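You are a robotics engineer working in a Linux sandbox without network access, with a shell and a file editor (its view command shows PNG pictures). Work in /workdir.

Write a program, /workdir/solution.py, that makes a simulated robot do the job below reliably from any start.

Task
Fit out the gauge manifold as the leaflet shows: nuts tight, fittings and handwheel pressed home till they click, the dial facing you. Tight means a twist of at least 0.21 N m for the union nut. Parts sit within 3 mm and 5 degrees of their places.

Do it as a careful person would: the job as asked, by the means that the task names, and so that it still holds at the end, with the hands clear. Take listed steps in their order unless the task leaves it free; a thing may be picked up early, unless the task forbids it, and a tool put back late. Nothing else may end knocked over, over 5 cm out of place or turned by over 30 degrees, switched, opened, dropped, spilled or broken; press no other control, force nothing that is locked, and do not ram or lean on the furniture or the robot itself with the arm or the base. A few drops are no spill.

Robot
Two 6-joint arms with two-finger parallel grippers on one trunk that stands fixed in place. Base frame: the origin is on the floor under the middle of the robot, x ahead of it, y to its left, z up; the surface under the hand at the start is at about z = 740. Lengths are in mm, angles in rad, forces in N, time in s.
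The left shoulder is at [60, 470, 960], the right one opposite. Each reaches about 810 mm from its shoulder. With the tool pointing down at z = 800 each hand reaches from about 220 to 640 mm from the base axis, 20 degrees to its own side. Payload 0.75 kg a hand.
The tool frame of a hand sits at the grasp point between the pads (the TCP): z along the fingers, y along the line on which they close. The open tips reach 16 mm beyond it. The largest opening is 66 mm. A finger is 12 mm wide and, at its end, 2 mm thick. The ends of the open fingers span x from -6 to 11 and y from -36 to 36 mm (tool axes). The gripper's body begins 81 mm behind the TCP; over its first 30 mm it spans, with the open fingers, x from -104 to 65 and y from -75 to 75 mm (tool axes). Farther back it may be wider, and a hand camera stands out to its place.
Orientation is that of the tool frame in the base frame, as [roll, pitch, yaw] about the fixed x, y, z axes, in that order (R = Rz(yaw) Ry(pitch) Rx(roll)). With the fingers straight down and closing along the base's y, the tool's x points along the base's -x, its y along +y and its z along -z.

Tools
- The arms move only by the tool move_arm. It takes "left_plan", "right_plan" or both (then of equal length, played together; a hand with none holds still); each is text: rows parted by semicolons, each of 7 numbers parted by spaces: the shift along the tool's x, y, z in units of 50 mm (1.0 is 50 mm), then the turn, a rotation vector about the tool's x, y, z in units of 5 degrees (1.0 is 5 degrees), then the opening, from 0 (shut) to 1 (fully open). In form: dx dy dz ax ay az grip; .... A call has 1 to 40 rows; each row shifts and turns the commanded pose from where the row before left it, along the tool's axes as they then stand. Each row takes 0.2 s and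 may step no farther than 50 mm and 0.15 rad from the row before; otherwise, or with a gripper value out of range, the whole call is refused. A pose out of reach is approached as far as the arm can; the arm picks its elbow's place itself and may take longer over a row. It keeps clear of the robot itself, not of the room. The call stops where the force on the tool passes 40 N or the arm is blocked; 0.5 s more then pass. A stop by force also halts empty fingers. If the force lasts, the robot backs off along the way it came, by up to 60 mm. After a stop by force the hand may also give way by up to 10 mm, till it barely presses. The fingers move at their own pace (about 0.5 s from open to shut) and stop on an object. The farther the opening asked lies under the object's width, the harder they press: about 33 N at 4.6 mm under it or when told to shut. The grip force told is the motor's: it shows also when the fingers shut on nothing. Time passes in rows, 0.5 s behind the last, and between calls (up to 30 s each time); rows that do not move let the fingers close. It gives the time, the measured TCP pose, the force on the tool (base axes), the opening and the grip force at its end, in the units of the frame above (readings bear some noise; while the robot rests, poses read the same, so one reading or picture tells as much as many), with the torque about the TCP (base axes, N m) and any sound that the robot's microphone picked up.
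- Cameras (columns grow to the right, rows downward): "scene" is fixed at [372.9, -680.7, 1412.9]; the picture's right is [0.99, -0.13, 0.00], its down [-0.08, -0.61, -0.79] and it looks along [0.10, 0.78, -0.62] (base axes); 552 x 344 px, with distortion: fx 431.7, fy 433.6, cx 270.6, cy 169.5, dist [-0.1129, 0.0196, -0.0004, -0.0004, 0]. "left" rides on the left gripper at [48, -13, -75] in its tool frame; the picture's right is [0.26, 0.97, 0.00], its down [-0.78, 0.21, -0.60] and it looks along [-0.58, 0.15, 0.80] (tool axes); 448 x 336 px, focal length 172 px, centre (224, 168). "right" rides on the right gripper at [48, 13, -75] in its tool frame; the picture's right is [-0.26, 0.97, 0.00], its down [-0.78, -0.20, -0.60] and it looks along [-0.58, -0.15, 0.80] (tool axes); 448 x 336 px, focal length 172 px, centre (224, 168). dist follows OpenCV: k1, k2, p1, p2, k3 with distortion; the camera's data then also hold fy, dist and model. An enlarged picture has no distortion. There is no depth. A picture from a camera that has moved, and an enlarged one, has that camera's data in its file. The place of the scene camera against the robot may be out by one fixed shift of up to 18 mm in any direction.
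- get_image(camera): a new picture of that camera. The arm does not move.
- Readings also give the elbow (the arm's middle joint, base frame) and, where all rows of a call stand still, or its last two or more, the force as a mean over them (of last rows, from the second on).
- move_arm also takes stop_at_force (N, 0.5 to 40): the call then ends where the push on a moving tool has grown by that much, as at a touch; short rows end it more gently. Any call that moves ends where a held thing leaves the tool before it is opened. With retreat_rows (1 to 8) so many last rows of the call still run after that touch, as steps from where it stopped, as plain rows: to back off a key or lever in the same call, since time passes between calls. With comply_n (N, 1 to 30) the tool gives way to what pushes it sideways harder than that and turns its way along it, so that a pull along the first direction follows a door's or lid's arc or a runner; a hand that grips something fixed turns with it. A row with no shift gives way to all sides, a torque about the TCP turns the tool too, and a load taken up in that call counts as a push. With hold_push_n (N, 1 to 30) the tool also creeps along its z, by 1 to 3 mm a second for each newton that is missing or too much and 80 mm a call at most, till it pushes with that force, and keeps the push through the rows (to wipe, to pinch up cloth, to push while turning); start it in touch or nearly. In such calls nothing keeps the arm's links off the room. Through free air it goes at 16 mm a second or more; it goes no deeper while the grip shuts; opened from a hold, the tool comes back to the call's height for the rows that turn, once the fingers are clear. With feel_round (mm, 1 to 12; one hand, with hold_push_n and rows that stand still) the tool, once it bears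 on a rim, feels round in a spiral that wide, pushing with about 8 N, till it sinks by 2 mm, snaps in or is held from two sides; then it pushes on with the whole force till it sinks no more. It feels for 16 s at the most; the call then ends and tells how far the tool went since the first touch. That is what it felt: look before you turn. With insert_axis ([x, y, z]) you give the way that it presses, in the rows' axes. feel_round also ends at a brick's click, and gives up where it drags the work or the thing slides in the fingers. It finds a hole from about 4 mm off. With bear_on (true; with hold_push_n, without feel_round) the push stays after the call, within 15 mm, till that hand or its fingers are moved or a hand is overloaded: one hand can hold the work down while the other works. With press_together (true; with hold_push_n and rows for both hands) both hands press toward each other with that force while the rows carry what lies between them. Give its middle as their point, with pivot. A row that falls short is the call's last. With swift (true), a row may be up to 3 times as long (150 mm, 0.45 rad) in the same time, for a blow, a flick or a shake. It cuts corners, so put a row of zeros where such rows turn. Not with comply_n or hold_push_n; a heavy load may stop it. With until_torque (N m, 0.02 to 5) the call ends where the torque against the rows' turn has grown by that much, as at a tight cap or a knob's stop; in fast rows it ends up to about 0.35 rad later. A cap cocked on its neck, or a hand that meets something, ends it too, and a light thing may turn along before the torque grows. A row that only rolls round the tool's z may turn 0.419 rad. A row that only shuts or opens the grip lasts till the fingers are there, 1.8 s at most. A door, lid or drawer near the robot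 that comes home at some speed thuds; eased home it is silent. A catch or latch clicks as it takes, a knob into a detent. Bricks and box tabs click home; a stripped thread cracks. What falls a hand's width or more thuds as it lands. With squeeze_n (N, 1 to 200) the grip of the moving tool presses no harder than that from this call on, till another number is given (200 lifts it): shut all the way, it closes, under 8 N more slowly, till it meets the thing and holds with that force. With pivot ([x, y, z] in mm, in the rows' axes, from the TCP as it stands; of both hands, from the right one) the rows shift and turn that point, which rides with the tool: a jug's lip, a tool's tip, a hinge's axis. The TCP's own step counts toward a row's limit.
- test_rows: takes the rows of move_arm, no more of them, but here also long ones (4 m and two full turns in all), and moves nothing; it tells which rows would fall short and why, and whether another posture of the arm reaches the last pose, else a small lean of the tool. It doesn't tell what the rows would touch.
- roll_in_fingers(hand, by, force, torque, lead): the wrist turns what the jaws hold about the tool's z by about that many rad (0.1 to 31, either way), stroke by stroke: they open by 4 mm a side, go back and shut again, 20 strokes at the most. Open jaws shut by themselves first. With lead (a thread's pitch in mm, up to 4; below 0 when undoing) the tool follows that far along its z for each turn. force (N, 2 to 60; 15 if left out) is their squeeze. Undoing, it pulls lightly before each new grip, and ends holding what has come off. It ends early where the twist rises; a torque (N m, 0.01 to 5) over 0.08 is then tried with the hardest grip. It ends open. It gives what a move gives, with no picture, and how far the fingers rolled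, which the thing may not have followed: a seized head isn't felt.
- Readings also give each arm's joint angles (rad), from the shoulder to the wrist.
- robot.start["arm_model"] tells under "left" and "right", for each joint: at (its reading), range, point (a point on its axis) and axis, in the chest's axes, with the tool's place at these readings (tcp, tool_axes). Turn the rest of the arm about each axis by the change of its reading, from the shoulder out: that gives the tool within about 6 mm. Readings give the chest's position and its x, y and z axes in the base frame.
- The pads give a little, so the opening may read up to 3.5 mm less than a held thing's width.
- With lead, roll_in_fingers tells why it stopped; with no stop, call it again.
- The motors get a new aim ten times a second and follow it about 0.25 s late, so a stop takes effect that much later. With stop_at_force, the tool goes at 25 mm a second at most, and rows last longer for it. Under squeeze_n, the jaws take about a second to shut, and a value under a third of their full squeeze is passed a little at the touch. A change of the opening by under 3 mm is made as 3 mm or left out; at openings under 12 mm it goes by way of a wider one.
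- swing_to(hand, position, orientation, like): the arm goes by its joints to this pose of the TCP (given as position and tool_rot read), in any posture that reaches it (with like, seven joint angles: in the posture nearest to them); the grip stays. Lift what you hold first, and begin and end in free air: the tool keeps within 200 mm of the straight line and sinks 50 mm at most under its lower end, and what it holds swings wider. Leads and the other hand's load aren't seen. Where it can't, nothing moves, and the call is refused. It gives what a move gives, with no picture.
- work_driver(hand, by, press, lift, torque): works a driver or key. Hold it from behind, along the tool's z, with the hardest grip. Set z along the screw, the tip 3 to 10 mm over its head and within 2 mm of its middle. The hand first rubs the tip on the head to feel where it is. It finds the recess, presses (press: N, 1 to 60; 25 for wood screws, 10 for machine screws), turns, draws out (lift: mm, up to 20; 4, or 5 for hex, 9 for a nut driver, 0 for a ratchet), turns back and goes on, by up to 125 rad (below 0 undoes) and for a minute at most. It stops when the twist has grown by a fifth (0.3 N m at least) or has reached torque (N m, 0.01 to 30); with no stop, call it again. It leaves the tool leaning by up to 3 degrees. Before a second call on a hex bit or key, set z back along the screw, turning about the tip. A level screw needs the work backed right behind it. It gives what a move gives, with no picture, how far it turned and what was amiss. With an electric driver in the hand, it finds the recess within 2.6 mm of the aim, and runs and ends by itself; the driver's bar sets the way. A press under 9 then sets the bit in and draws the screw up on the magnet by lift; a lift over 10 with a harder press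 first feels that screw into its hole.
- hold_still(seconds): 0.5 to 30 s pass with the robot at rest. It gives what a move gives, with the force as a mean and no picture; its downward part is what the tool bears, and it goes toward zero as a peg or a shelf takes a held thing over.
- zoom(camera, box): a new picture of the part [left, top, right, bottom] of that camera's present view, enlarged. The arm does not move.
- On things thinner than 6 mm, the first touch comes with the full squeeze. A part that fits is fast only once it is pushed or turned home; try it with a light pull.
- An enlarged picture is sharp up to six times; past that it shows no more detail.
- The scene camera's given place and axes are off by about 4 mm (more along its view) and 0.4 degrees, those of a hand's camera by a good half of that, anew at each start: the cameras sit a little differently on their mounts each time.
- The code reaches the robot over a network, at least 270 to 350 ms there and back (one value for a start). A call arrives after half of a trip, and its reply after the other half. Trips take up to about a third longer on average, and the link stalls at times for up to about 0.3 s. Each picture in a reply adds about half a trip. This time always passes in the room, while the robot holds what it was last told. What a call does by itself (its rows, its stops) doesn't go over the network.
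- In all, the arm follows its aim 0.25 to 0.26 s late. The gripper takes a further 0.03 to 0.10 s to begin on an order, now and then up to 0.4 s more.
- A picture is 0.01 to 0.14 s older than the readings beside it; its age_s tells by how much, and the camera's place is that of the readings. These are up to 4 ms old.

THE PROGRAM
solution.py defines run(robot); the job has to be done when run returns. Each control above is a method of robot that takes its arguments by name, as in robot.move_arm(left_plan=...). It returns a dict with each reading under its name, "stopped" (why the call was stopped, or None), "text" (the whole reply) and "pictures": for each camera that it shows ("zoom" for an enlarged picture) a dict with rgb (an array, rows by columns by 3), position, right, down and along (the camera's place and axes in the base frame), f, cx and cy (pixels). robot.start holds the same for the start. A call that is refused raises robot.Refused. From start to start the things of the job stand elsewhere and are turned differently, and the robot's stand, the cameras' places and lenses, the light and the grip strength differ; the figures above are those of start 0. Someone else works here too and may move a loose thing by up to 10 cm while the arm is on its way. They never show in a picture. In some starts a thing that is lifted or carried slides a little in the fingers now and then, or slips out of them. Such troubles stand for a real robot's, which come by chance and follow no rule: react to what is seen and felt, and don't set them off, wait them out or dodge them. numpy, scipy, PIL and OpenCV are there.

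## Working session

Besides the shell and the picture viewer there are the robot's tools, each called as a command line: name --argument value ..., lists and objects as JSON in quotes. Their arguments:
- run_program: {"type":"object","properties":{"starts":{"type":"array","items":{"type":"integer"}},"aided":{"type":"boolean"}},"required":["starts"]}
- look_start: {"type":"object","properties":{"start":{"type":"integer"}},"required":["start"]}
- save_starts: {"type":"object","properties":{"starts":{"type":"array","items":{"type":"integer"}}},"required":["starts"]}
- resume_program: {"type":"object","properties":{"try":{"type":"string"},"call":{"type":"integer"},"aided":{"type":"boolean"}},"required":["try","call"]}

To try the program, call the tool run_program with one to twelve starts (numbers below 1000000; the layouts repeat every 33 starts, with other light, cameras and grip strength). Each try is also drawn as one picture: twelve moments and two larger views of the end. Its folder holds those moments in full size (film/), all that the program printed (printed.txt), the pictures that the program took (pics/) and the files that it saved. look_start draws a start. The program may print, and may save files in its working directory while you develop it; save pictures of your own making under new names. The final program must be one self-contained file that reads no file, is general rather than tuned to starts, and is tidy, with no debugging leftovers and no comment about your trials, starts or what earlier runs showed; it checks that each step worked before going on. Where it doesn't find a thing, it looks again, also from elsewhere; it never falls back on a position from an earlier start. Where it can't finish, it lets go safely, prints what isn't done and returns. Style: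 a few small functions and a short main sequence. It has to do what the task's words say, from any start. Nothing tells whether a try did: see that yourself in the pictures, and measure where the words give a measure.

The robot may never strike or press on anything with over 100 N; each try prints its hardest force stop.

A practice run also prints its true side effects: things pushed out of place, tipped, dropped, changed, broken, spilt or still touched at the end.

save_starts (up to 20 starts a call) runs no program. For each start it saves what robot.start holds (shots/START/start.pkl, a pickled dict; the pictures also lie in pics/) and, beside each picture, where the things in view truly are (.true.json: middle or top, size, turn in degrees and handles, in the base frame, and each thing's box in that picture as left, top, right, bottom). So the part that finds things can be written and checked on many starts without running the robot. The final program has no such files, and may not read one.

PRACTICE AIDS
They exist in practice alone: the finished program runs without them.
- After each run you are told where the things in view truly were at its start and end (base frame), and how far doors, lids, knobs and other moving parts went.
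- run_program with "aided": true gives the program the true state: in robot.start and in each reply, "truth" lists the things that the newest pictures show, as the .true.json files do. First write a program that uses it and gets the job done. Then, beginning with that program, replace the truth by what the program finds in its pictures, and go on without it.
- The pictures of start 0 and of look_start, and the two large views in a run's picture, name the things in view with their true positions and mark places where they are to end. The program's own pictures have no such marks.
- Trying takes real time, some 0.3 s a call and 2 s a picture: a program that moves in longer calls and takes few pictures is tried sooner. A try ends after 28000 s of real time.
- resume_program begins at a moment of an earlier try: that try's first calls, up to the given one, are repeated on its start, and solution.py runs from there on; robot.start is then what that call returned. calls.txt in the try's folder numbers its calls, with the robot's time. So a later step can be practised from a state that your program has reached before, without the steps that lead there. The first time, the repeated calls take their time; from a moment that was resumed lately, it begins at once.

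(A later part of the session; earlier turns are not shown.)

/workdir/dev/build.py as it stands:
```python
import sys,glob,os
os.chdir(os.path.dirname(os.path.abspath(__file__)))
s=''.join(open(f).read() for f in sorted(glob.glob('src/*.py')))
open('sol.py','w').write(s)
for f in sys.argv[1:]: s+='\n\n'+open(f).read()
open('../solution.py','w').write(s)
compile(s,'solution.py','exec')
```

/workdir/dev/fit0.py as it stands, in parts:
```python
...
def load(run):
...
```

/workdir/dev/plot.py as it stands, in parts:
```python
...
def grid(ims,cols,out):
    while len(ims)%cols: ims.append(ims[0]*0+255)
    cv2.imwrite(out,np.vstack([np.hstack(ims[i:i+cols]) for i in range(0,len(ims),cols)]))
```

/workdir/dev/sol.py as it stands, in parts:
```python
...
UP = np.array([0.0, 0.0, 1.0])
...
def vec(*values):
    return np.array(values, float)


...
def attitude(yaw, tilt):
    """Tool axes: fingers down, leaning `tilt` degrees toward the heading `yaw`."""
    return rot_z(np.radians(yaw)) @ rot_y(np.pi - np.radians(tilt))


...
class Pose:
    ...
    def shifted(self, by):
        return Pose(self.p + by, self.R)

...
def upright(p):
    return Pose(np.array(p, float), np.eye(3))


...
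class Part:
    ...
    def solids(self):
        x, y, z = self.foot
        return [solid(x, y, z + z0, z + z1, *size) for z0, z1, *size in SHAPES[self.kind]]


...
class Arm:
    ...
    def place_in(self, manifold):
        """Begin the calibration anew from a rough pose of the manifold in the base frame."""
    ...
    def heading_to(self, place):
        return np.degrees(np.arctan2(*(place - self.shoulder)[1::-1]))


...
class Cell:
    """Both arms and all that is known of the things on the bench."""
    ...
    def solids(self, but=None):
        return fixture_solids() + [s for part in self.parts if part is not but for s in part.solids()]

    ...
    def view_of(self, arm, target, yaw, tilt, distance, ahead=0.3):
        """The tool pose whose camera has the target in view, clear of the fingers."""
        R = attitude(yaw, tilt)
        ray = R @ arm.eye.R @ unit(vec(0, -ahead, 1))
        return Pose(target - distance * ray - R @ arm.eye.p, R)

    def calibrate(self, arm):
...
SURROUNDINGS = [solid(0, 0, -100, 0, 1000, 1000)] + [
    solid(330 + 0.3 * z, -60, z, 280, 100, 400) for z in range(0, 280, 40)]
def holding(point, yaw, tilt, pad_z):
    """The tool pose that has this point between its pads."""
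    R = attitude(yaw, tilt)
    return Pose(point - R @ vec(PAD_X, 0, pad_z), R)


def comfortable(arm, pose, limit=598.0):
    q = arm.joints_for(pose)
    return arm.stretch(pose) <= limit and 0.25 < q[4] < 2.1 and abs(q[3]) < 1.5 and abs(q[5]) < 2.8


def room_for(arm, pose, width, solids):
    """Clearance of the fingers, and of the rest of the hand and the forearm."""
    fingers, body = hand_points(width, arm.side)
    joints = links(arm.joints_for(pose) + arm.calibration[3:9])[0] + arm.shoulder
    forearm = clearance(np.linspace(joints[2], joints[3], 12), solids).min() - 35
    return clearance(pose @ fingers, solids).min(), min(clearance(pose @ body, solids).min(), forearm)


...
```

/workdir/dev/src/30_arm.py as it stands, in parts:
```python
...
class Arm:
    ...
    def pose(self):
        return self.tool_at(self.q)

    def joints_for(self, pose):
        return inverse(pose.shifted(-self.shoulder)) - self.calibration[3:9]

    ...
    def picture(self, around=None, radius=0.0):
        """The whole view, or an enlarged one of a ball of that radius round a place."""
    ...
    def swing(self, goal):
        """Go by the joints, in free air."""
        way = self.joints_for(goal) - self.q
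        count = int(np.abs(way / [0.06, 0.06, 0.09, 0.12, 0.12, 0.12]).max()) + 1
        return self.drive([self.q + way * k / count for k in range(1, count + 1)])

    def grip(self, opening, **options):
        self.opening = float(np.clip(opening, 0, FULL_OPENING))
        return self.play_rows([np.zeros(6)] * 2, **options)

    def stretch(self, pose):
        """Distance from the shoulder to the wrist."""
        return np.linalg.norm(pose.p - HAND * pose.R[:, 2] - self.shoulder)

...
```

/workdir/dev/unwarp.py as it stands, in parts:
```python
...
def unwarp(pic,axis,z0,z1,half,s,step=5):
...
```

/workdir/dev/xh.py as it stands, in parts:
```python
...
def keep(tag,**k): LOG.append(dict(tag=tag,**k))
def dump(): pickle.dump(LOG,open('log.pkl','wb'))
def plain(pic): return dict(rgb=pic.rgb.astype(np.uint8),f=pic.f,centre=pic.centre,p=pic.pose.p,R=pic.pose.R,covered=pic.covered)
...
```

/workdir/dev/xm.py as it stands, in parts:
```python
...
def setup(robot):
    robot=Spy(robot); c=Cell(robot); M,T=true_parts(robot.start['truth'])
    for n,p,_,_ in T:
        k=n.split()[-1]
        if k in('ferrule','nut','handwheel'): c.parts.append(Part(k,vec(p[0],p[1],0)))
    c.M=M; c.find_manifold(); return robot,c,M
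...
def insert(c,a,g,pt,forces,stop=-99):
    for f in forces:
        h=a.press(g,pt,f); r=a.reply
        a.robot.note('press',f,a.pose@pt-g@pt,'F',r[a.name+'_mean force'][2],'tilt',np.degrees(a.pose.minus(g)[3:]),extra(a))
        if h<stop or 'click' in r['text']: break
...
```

View /tmp/a.png

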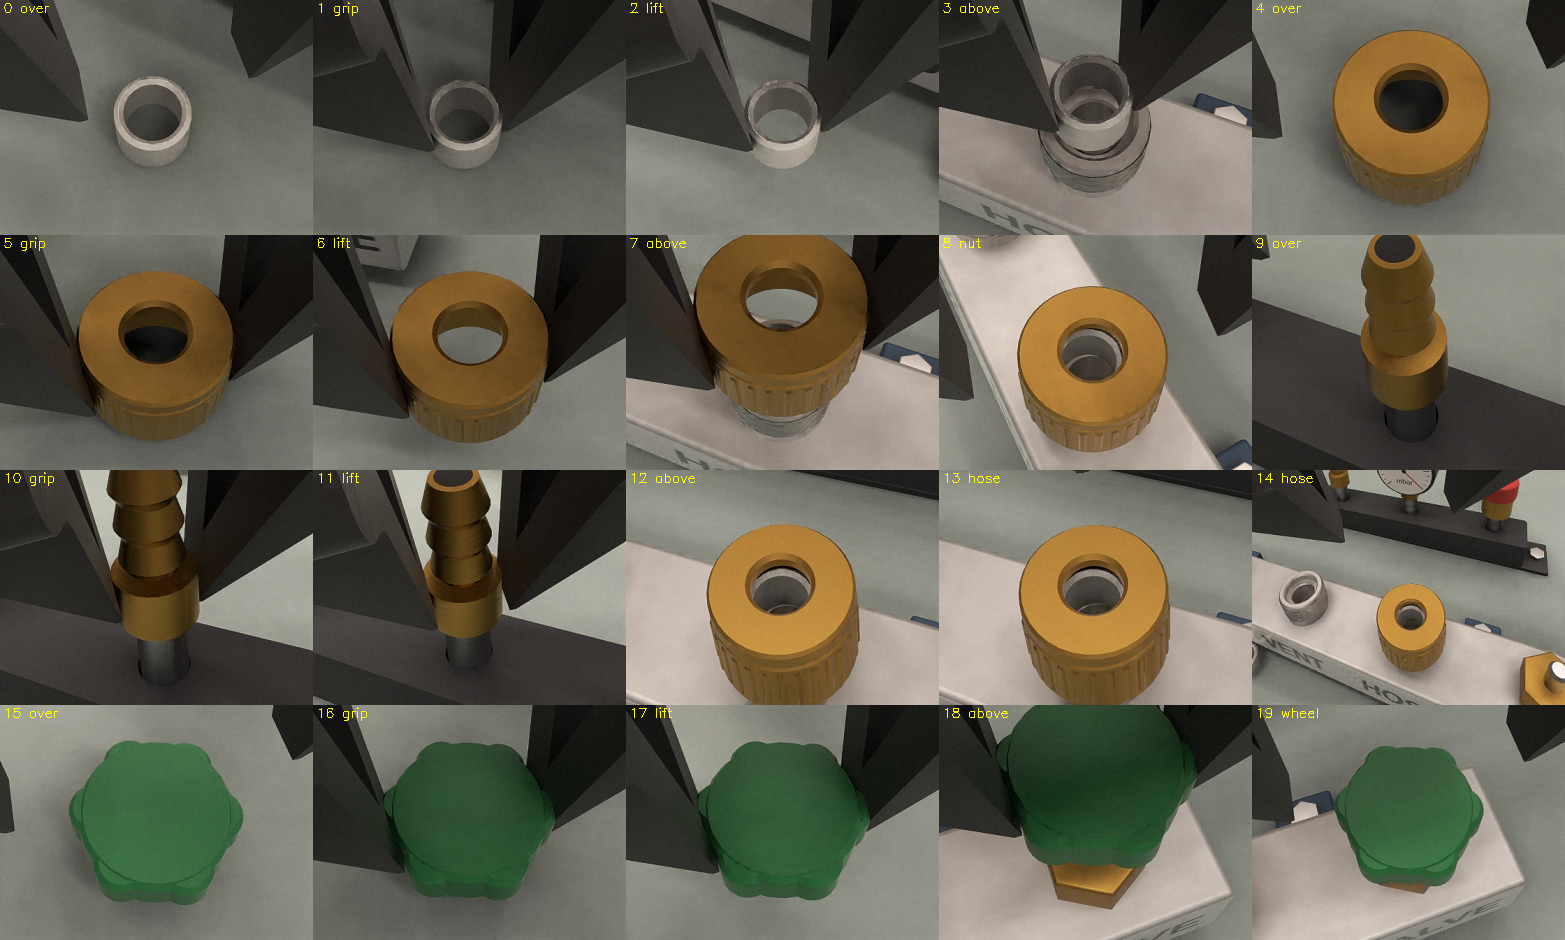

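```bash
cd /workdir; grep -A400 'grip: t288' runs/018_start6/spy.txt | grep -v '^left\|^chest\|^right_\(tool\|elbow\|joint\|ft\|finger\|mean\)\|right joints' | cut -c1-260 | head -36; grep 'travel room' runs/018_start6/spy.txt
```

```text
>> grip: t288.9 p[109.36  29.35  62.82] w16.5 F[-1.57, -0.17, 13.01] T[0.07, -0.07, 0.04] g32.9 None
#166 zoom {'camera': 'right', 'box': [163, 94, 280, 181]}
#167 move_arm {'right_plan': '7 rows'}
t: 291.7
right_position: [563.5, -75.8, 807.7]
right_wrist_force: [12.6, 12.2, -20.7]
right_grip_width: 16.3
>> goal [38.18 54.68 45.13 -0.43 58.78  2.74] miss [-0.05  3.11  0.97  0.05 -0.88  0.06] read-aim [ 0.28  3.57  0.58  0.35 -1.34 -1.  ] sense [ 1 -1 -1  1  1  1] reach 579
>> lift: t291.7 p[102.87  23.8   67.71] w16.3 F[12.6, 12.2, -20.7] T[0.36, -0.46, 0.1] g32.7 None
#168 zoom {'camera': 'right', 'box': [163, 96, 281, 185]}
>> travel room 6.835481932688733 18
#169 move_arm {'right_plan': '19 rows'}
t: 294.2
right_position: [560.9, -79.2, 867.1]
right_wrist_force: [8.1, 6.2, 2.1]
right_grip_width: 0.0
stopped in row 3 (right hand): the held thing left the tool; the commanded pose is now the measured one
>> goal [36.32 21.14 99.43 -0.77 38.08  2.62] miss [  1.76  32.35 -56.53   0.38  27.81   0.89] read-aim [0. 0. 0. 0. 0. 0.] sense [-1  1  1 -1 -1 -1] reach 583
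#170 get_image {'camera': 'right'}
#171 move_arm {'right_plan': '37 rows'}
t: 303.0
right_position: [459.7, -180.7, 880.9]
right_wrist_force: [10.7, 8.5, -2.1]
right_grip_width: 0.0
>> goal [ 36.32  22.02 100.    -0.77  36.64   2.62] miss [-0.51 -1.24 -0.2   1.06  1.35  0.87] read-aim [ 0.13  1.09 -0.51  0.68  0.6  -0.31] sense [-1 -1  1 -1 -1 -1] reach 432
#172 move_arm {'right_plan': '2 rows'}
t: 304.2
right_position: [457.2, -182.7, 870.1]
right_wrist_force: [9.5, 7.0, -2.2]
right_grip_width: 0.0
>> goal [ 36.04  20.78 103.26   0.12  32.08   3.11] miss [-0.23 -0.29  0.15  0.17  0.28  0.39] read-aim [-0.1   0.8  -0.28  0.24  0.34 -0.27] sense [ 1 -1  1 -1 -1 -1] reach 419
#173 move_arm {'right_plan': '2 rows'}
t: 305.4
right_position: [457.2, -182.6, 867.2]
right_wrist_force: [9.8, 6.9, -2.3]
right_grip_width: 0.0
>> travel room 8.000277113383937 16
>> travel room 14.807534395498024 8
>> travel room 12.999995906765434 15
>> travel room 14.711296163238348 13
>> travel room 22.55414332153529 17
>> travel room 6.835481932688733 18
>> travel room 15.417790894827942 18
>> travel room 9.19000571491463 16
```

```bash
cd /workdir
cat > dev/t_plan.py <<'E'
import sys,json,time; sys.path.insert(0,'/workdir/dev')
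from sol import *
import pickle
np.set_printoptions(precision=1,suppress=True,linewidth=170)
class Fake:
    def __init__(s,start): s.start=start
def layout(st):
    S=pickle.load(open(f'/workdir/shots/{st}/start.pkl','rb')); T={}
    for cam in('scene','left','right'):
        t=json.load(open(f'/workdir/shots/{st}/pics/000_{cam}.true.json'))
        for x in (t if isinstance(t,list) else t['things']): T[(x['name'],tuple(x['centre']))]=x
    T=list(T.values())
    for name,y in(('dial gauge',-40),('vent fitting',-110),('vacuum sensor',100)):
        d=[t for t in T if t['name']==name]
        if d: M=vec(d[0]['centre'][0]-110,d[0]['centre'][1]-y,740); break
    c=Cell(Fake(S))
    for a in c.arms: a.place_in(upright(M))
    for t in T:
        k=t['name'].split()[-1]
        if k in('ferrule','nut','handwheel'): c.parts.append(Part(k,vec(*(vec(*t['centre'])-M)[:2],0)))
    return c,M
if __name__=='__main__':
  H={'ferrule':(9.5,14,25),'nut':(12,10,41),'handwheel':(18,10,41)}
  for st in range(20):
    c,M=layout(st); out=[]
    for p in c.parts[4:]:
        h,pz,w=H[p.kind]; S=c.solids(p)+SURROUNDINGS[1:]; best=None
        for tilt in range(0,72,4):
            for a in c.arms:
                for dy in range(-180,180,10):
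                    g=holding(p.foot+h*UP,a.heading_to(p.foot)+dy,tilt,pz)
                    if not comfortable(a,g): continue
                    f,b=room_for(a,g,w,S); r=min(f,b-4)
                    if best is None or min(r,3)>min(best[0],3): best=(r,a.name[0],tilt,dy)
            if best and best[0]>=3: break
        if best is None or best[0]<3 or best[2]>24: out.append(f'{p.kind}{p.foot[:2]} '+('none' if best is None else '%.1f %s t%d y%d'%best))
    print(st,M[:2],len(c.parts)-4,' | '.join(out))
E
python3 dev/build.py; time python3 dev/t_plan.py
```

```text
0 [460.   0.] 9 nut[ 37. -20.] -1.2 r t12 y-40
1 [410. 150.] 8 ferrule[224. -36.] -10.1 l t48 y20 | ferrule[ 33. -66.] 1.0 l t0 y50
2 [460. -50.] 9 nut[208. -50.] -9.8 r t44 y0
3 [460. 100.] 9 ferrule[224.  76.] -7.1 l t44 y20
4 [460.  50.] 8 nut[175.  64.] -9.4 l t64 y50
5 [460.   0.] 9 
6 [ 460. -100.] 9 nut[189. -86.] -7.6 r t60 y40
7 [460. 100.] 9 
8 [510.  50.] 9 
9 [460.   0.] 9 nut[ 178. -156.] 3.8 r t32 y10 | nut[182.  44.] -9.3 l t52 y20
10 [460.   0.] 8 nut[ 42. -14.] 0.1 r t16 y-40
11 [460.  50.] 9 nut[169. 136.] 5.9 l t36 y-30 | nut[ 42. -57.] -2.6 r t20 y-40
12 [510.   0.] 9 
13 [460.   0.] 9 
14 [460.   0.] 9 nut[172. 127.] 3.9 l t40 y-30
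15 [460. -50.] 9 
16 [460. 100.] 9 nut[179.  42.] -6.3 l t28 y10
17 [460. -50.] 9 
18 [ 460. -100.] 9 
19 [410. 100.] 8 nut[170. -80.] -4.6 r t52 y20
real	0m15.789s
user	0m15.895s
sys	0m0.068s
```

```bash
cd /workdir; cat > dev/e6.py <<'E'
def run(robot):
    robot,c,M=setup(robot); L,R=c.arms; c.calibrate(L); c.calibrate(R)
    c.active=None
    for tag,yaw,tilt,w in(('side',0,0,24),('back',-90,0,24),('back',-90,0,66),('back',-90,0,0),('front',60,0,24),('under',-90,75,24),('under',-90,75,42)):
        g=Pose(vec(-130,190,150) if tilt==0 else vec(-130,110,190),attitude(yaw,tilt)); L.opening=w
        L.swing(g) if L.joints_for(g)[4]>0.2 else print('sing'); L.grip(w)
        t=L.pose@vec(0,0,-65)
        v=c.view_of(R,t,90,54,330 if not tilt else 290,0.0); v=v.shifted(UP*0); v=Pose(v.p,attitude(90,54))
        v=c.view_of(R,t,80,48,300,0.35); print(tag,R.stretch(v),np.degrees(R.joints_for(v)),np.degrees(L.joints_for(g)))
        R.swing(v); p=R.picture(t,100)
        keep(tag+str(w),pic=plain(p),tool=(L.pose.p,L.pose.R),w=L.width)
    dump()
E
python3 dev/build.py xh.py xm.py e6.py; python3 - <<'E'
import sys; sys.path.insert(0,'/workdir/dev')
from t_plan import *
c,M=layout(0); L,R=c.arms
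for yaw,tilt in((0,0),(-90,0),(60,0),(-90,75)):
    g=Pose(vec(-130,190,150) if tilt==0 else vec(-130,110,190),attitude(yaw,tilt)); t=g@vec(0,0,-65); v=c.view_of(R,t,80,48,300,0.35)
    print(np.degrees(L.joints_for(g)),L.stretch(g),'|',v.p,np.degrees(R.joints_for(v)),R.stretch(v),(v@R.eye).p)
E
```

```text
[-46.   13.5 106.    0.   60.4 -46. ] 410.0585811807869 | [-172.3   11.4  329.4] [ 58.9   6.9  92.2  25.9  37.7 -35.5] 460.66298488964514 [-199.5  -72.3  342.9]
[-46.   13.5 106.   -0.   60.4  44. ] 410.0585811807869 | [-172.3   11.4  329.4] [ 58.9   6.9  92.2  25.9  37.7 -35.5] 460.66298488964514 [-199.5  -72.3  342.9]
[ -46.    13.5  106.     0.    60.4 -106. ] 410.0585811807869 | [-172.3   11.4  329.4] [ 58.9   6.9  92.2  25.9  37.7 -35.5] 460.66298488964514 [-199.5  -72.3  342.9]
[ -31.7   17.4  127.9 -108.2   59.9  146. ] 318.21862236624486 | [-172.3   -5.8  321.2] [ 57.6   4.4  97.   28.6  36.3 -39.2] 443.9132902970727 [-199.5  -89.5  334.7]
```

```bash
cd /workdir; cat > dev/e6.py <<'E'
def run(robot):
    robot,c,M=setup(robot); L,R=c.arms; c.calibrate(L); c.calibrate(R)
    first=True
    for tag,yaw,w in(('side',-15,24),('back',75,24),('back',75,66),('back',75,0),('front',-105,24),('front',-105,42),('side2',-195,24),('diag',-60,24)):
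        g=Pose(vec(-130,220,150),attitude(yaw,0)); L.opening=w
        L.swing(g); L.grip(w)
        t=L.pose@vec(0,0,-60)
        if first: v=c.view_of(R,t,66,48,330,-0.08); print(R.stretch(v),np.degrees(R.joints_for(v))); R.swing(v); first=False
        p=R.picture(t,105)
        keep(tag+str(w),pic=plain(p),tool=(L.pose.p,L.pose.R),w=L.width)
    dump()
E
python3 dev/build.py xh.py xm.py e6.py; python3 - <<'E'
import sys; sys.path.insert(0,'/workdir/dev')
from t_plan import *
c,M=layout(0); L,R=c.arms
for yaw in(-15,75,-105,-195):
    g=Pose(vec(-130,220,150),attitude(yaw,0)); t=g@vec(0,0,-60); v=c.view_of(R,t,66,48,330,-0.08)
    print(np.degrees(L.joints_for(g)),L.stretch(g),'|',v.p,np.degrees(R.joints_for(v)),R.stretch(v),(v@R.eye).p,(v@R.eye).p-t)
E
```

```text
[-42.8  10.1 111.1   0.   58.9 -27.8] 390.18974871208496 | [-266.2   20.1  207.1] [ 78.3  10.  113.2 -44.3  13.1  51.8] 381.6020092524069 [-312.9  -54.5  220.5] [-182.9 -274.5   10.5]
[ -42.8   10.1  111.1    0.    58.9 -117.8] 390.18974871208496 | [-266.2   20.1  207.1] [ 78.3  10.  113.2 -44.3  13.1  51.8] 381.6020092524069 [-312.9  -54.5  220.5] [-182.9 -274.5   10.5]
[-42.8  10.1 111.1  -0.   58.9  62.2] 390.18974871208496 | [-266.2   20.1  207.1] [ 78.3  10.  113.2 -44.3  13.1  51.8] 381.6020092524069 [-312.9  -54.5  220.5] [-182.9 -274.5   10.5]
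[-42.8  10.1 111.1  -0.   58.9 152.2] 390.18974871208496 | [-266.2   20.1  207.1] [ 78.3  10.  113.2 -44.3  13.1  51.8] 381.6020092524069 [-312.9  -54.5  220.5] [-182.9 -274.5   10.5]
```

```bash
cd /workdir; sed -i "s/('side',-15,24),('back',75,24),('back',75,66),('back',75,0),('front',-105,24),('front',-105,42),('side2',-195,24),('diag',-60,24)/('side',-40,24),('back',50,24),('back',50,66),('back',50,0),('front',-130,24),('front',-130,42),('side2',-205,24),('diag',-85,24)/; s/vec(-130,220,150)/vec(-100,220,150)/; s/t,66,48,330,-0.08/t,60,44,330,-0.15/" dev/e6.py; python3 dev/build.py xh.py xm.py e6.py
```

```text
(no output)
```

run_program --starts '[6]' --aided true

```text
start 6: the program ran to its end; ended at 96 s after 52 calls; force stops 0; side effects: none; picture: runs/019_start6/film.png
truly, at the start (base frame, mm): sealing ferrule middle [505.0, 42.0, 746.0], turned -94.0 degrees; sealing ferrule middle [475.0, 118.0, 746.0], turned 54.0 degrees; sealing ferrule middle [431.0, -76.0, 746.0], turned -143.0 degrees; sealing ferrule middle [404.0, -162.0, 746.0], turned -110.0 degrees; union nut middle [296.0, 97.0, 749.0], turned -69.0 degrees; dial gauge middle [570.0, -140.0, 792.0], turned -90.0 degrees; union nut middle [649.0, -186.0, 749.0], turned -71.0 degrees; vacuum sensor middle [570.0, 0.0, 792.0], turned -90.0 degrees; union nut middle [557.0, -327.0, 749.0], turned 169.0 degrees; vent fitting middle [570.0, -210.0, 779.0], turned -90.0 degrees; union nut middle [398.0, -301.0, 749.0], turned -172.0 degrees; hose nozzle middle [570.0, -70.0, 783.0], turned -90.0 degrees; valve handwheel middle [310.0, -130.0, 752.0], turned -114.0 degrees
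truly, at the end (base frame, mm): sealing ferrule middle [505.0, 42.0, 746.0], turned -94.0 degrees; sealing ferrule middle [475.0, 118.0, 746.0], turned 54.0 degrees; sealing ferrule middle [431.0, -76.0, 746.0], turned -143.0 degrees; sealing ferrule middle [404.0, -162.0, 746.0], turned -110.0 degrees; union nut middle [296.0, 97.0, 749.0], turned -69.0 degrees; dial gauge middle [570.0, -140.0, 792.0], turned -90.0 degrees; union nut middle [649.0, -186.0, 749.0], turned -71.0 degrees; vacuum sensor middle [570.0, 0.0, 792.0], turned -90.0 degrees; union nut middle [557.0, -327.0, 749.0], turned 169.0 degrees; vent fitting middle [570.0, -210.0, 779.0], turned -90.0 degrees; union nut middle [398.0, -301.0, 749.0], turned -172.0 degrees; hose nozzle middle [570.0, -70.0, 783.0], turned -90.0 degrees; valve handwheel middle [310.0, -130.0, 752.0], turned -114.0 degrees
320.03832349056023 [ 76.23  -0.03 127.71 -50.49  15.15  63.07]
```

```bash
cd /workdir; cat > /tmp/u.py <<'E'
import sys; sys.path.insert(0,'/workdir/dev')
from unwarp import *
L=pickle.load(open('/workdir/runs/019_start6/log.pkl','rb')); ims=[]
for l in L:
    p=dict(l['pic']); tp,tR=l['tool']; F=np.diag([1,-1,-1.])
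    p['p']=F@tR.T@(p['p']-tp); p['R']=F@tR.T@p['R']; p['rgb']=np.clip(p['rgb']*2.0,0,255).astype(np.uint8)
    im=unwarp(p,np.zeros(2),-25,160,110,2,20); cv2.putText(im,l['tag']+str(np.round(p['p'])),(30,12),0,0.45,(0,255,255)); ims.append(im)
grid(ims,4,'/tmp/a.png')
E
python3 /tmp/u.py
```

```text
(no output)
```

View /tmp/a.png

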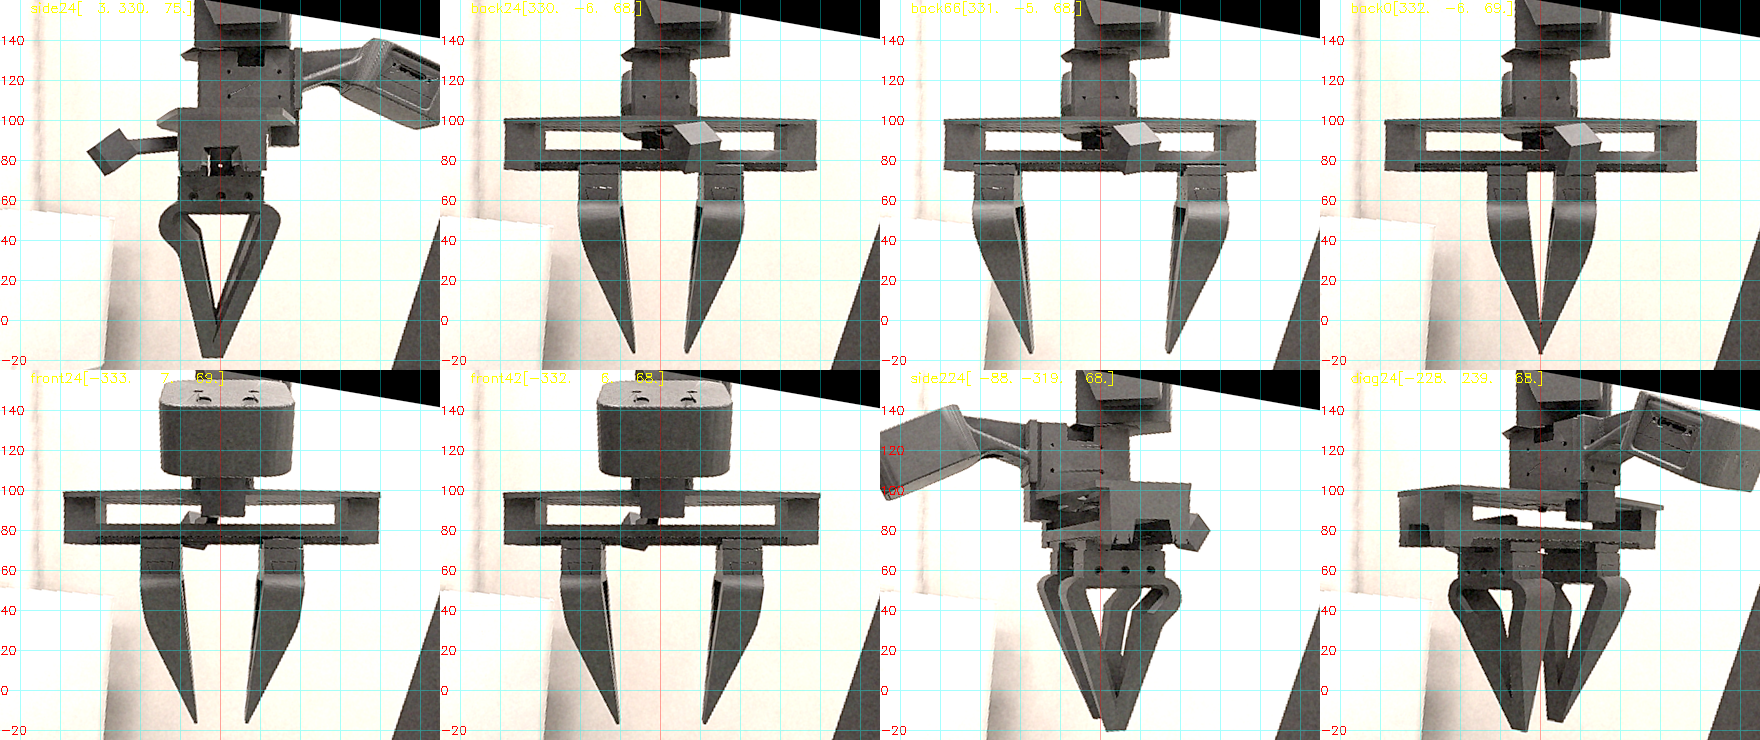

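```bash
cd /workdir; ls; ls dev dev/src; wc -l dev/src/*.py
```

```text
dev
pics
runs
shots
solution.py
start0
dev:
__pycache__
armfit.py
build.py
circ.py
e1.py
e2.py
e3.py
e4.py
e5.py
e6.py
fing.py
fit0.py
fit1.py
lib0.py
mont.py
plot.py
show.py
sol.py
src
stiff.py
t_cal.py
t_plan.py
unwarp.py
xh.py
xm.py

dev/src:
10_geometry.py
20_vision.py
30_arm.py
40_cell.py
45_plan.py
  216 dev/src/10_geometry.py
  239 dev/src/20_vision.py
  249 dev/src/30_arm.py
   65 dev/src/40_cell.py
   65 dev/src/45_plan.py
  834 total
```

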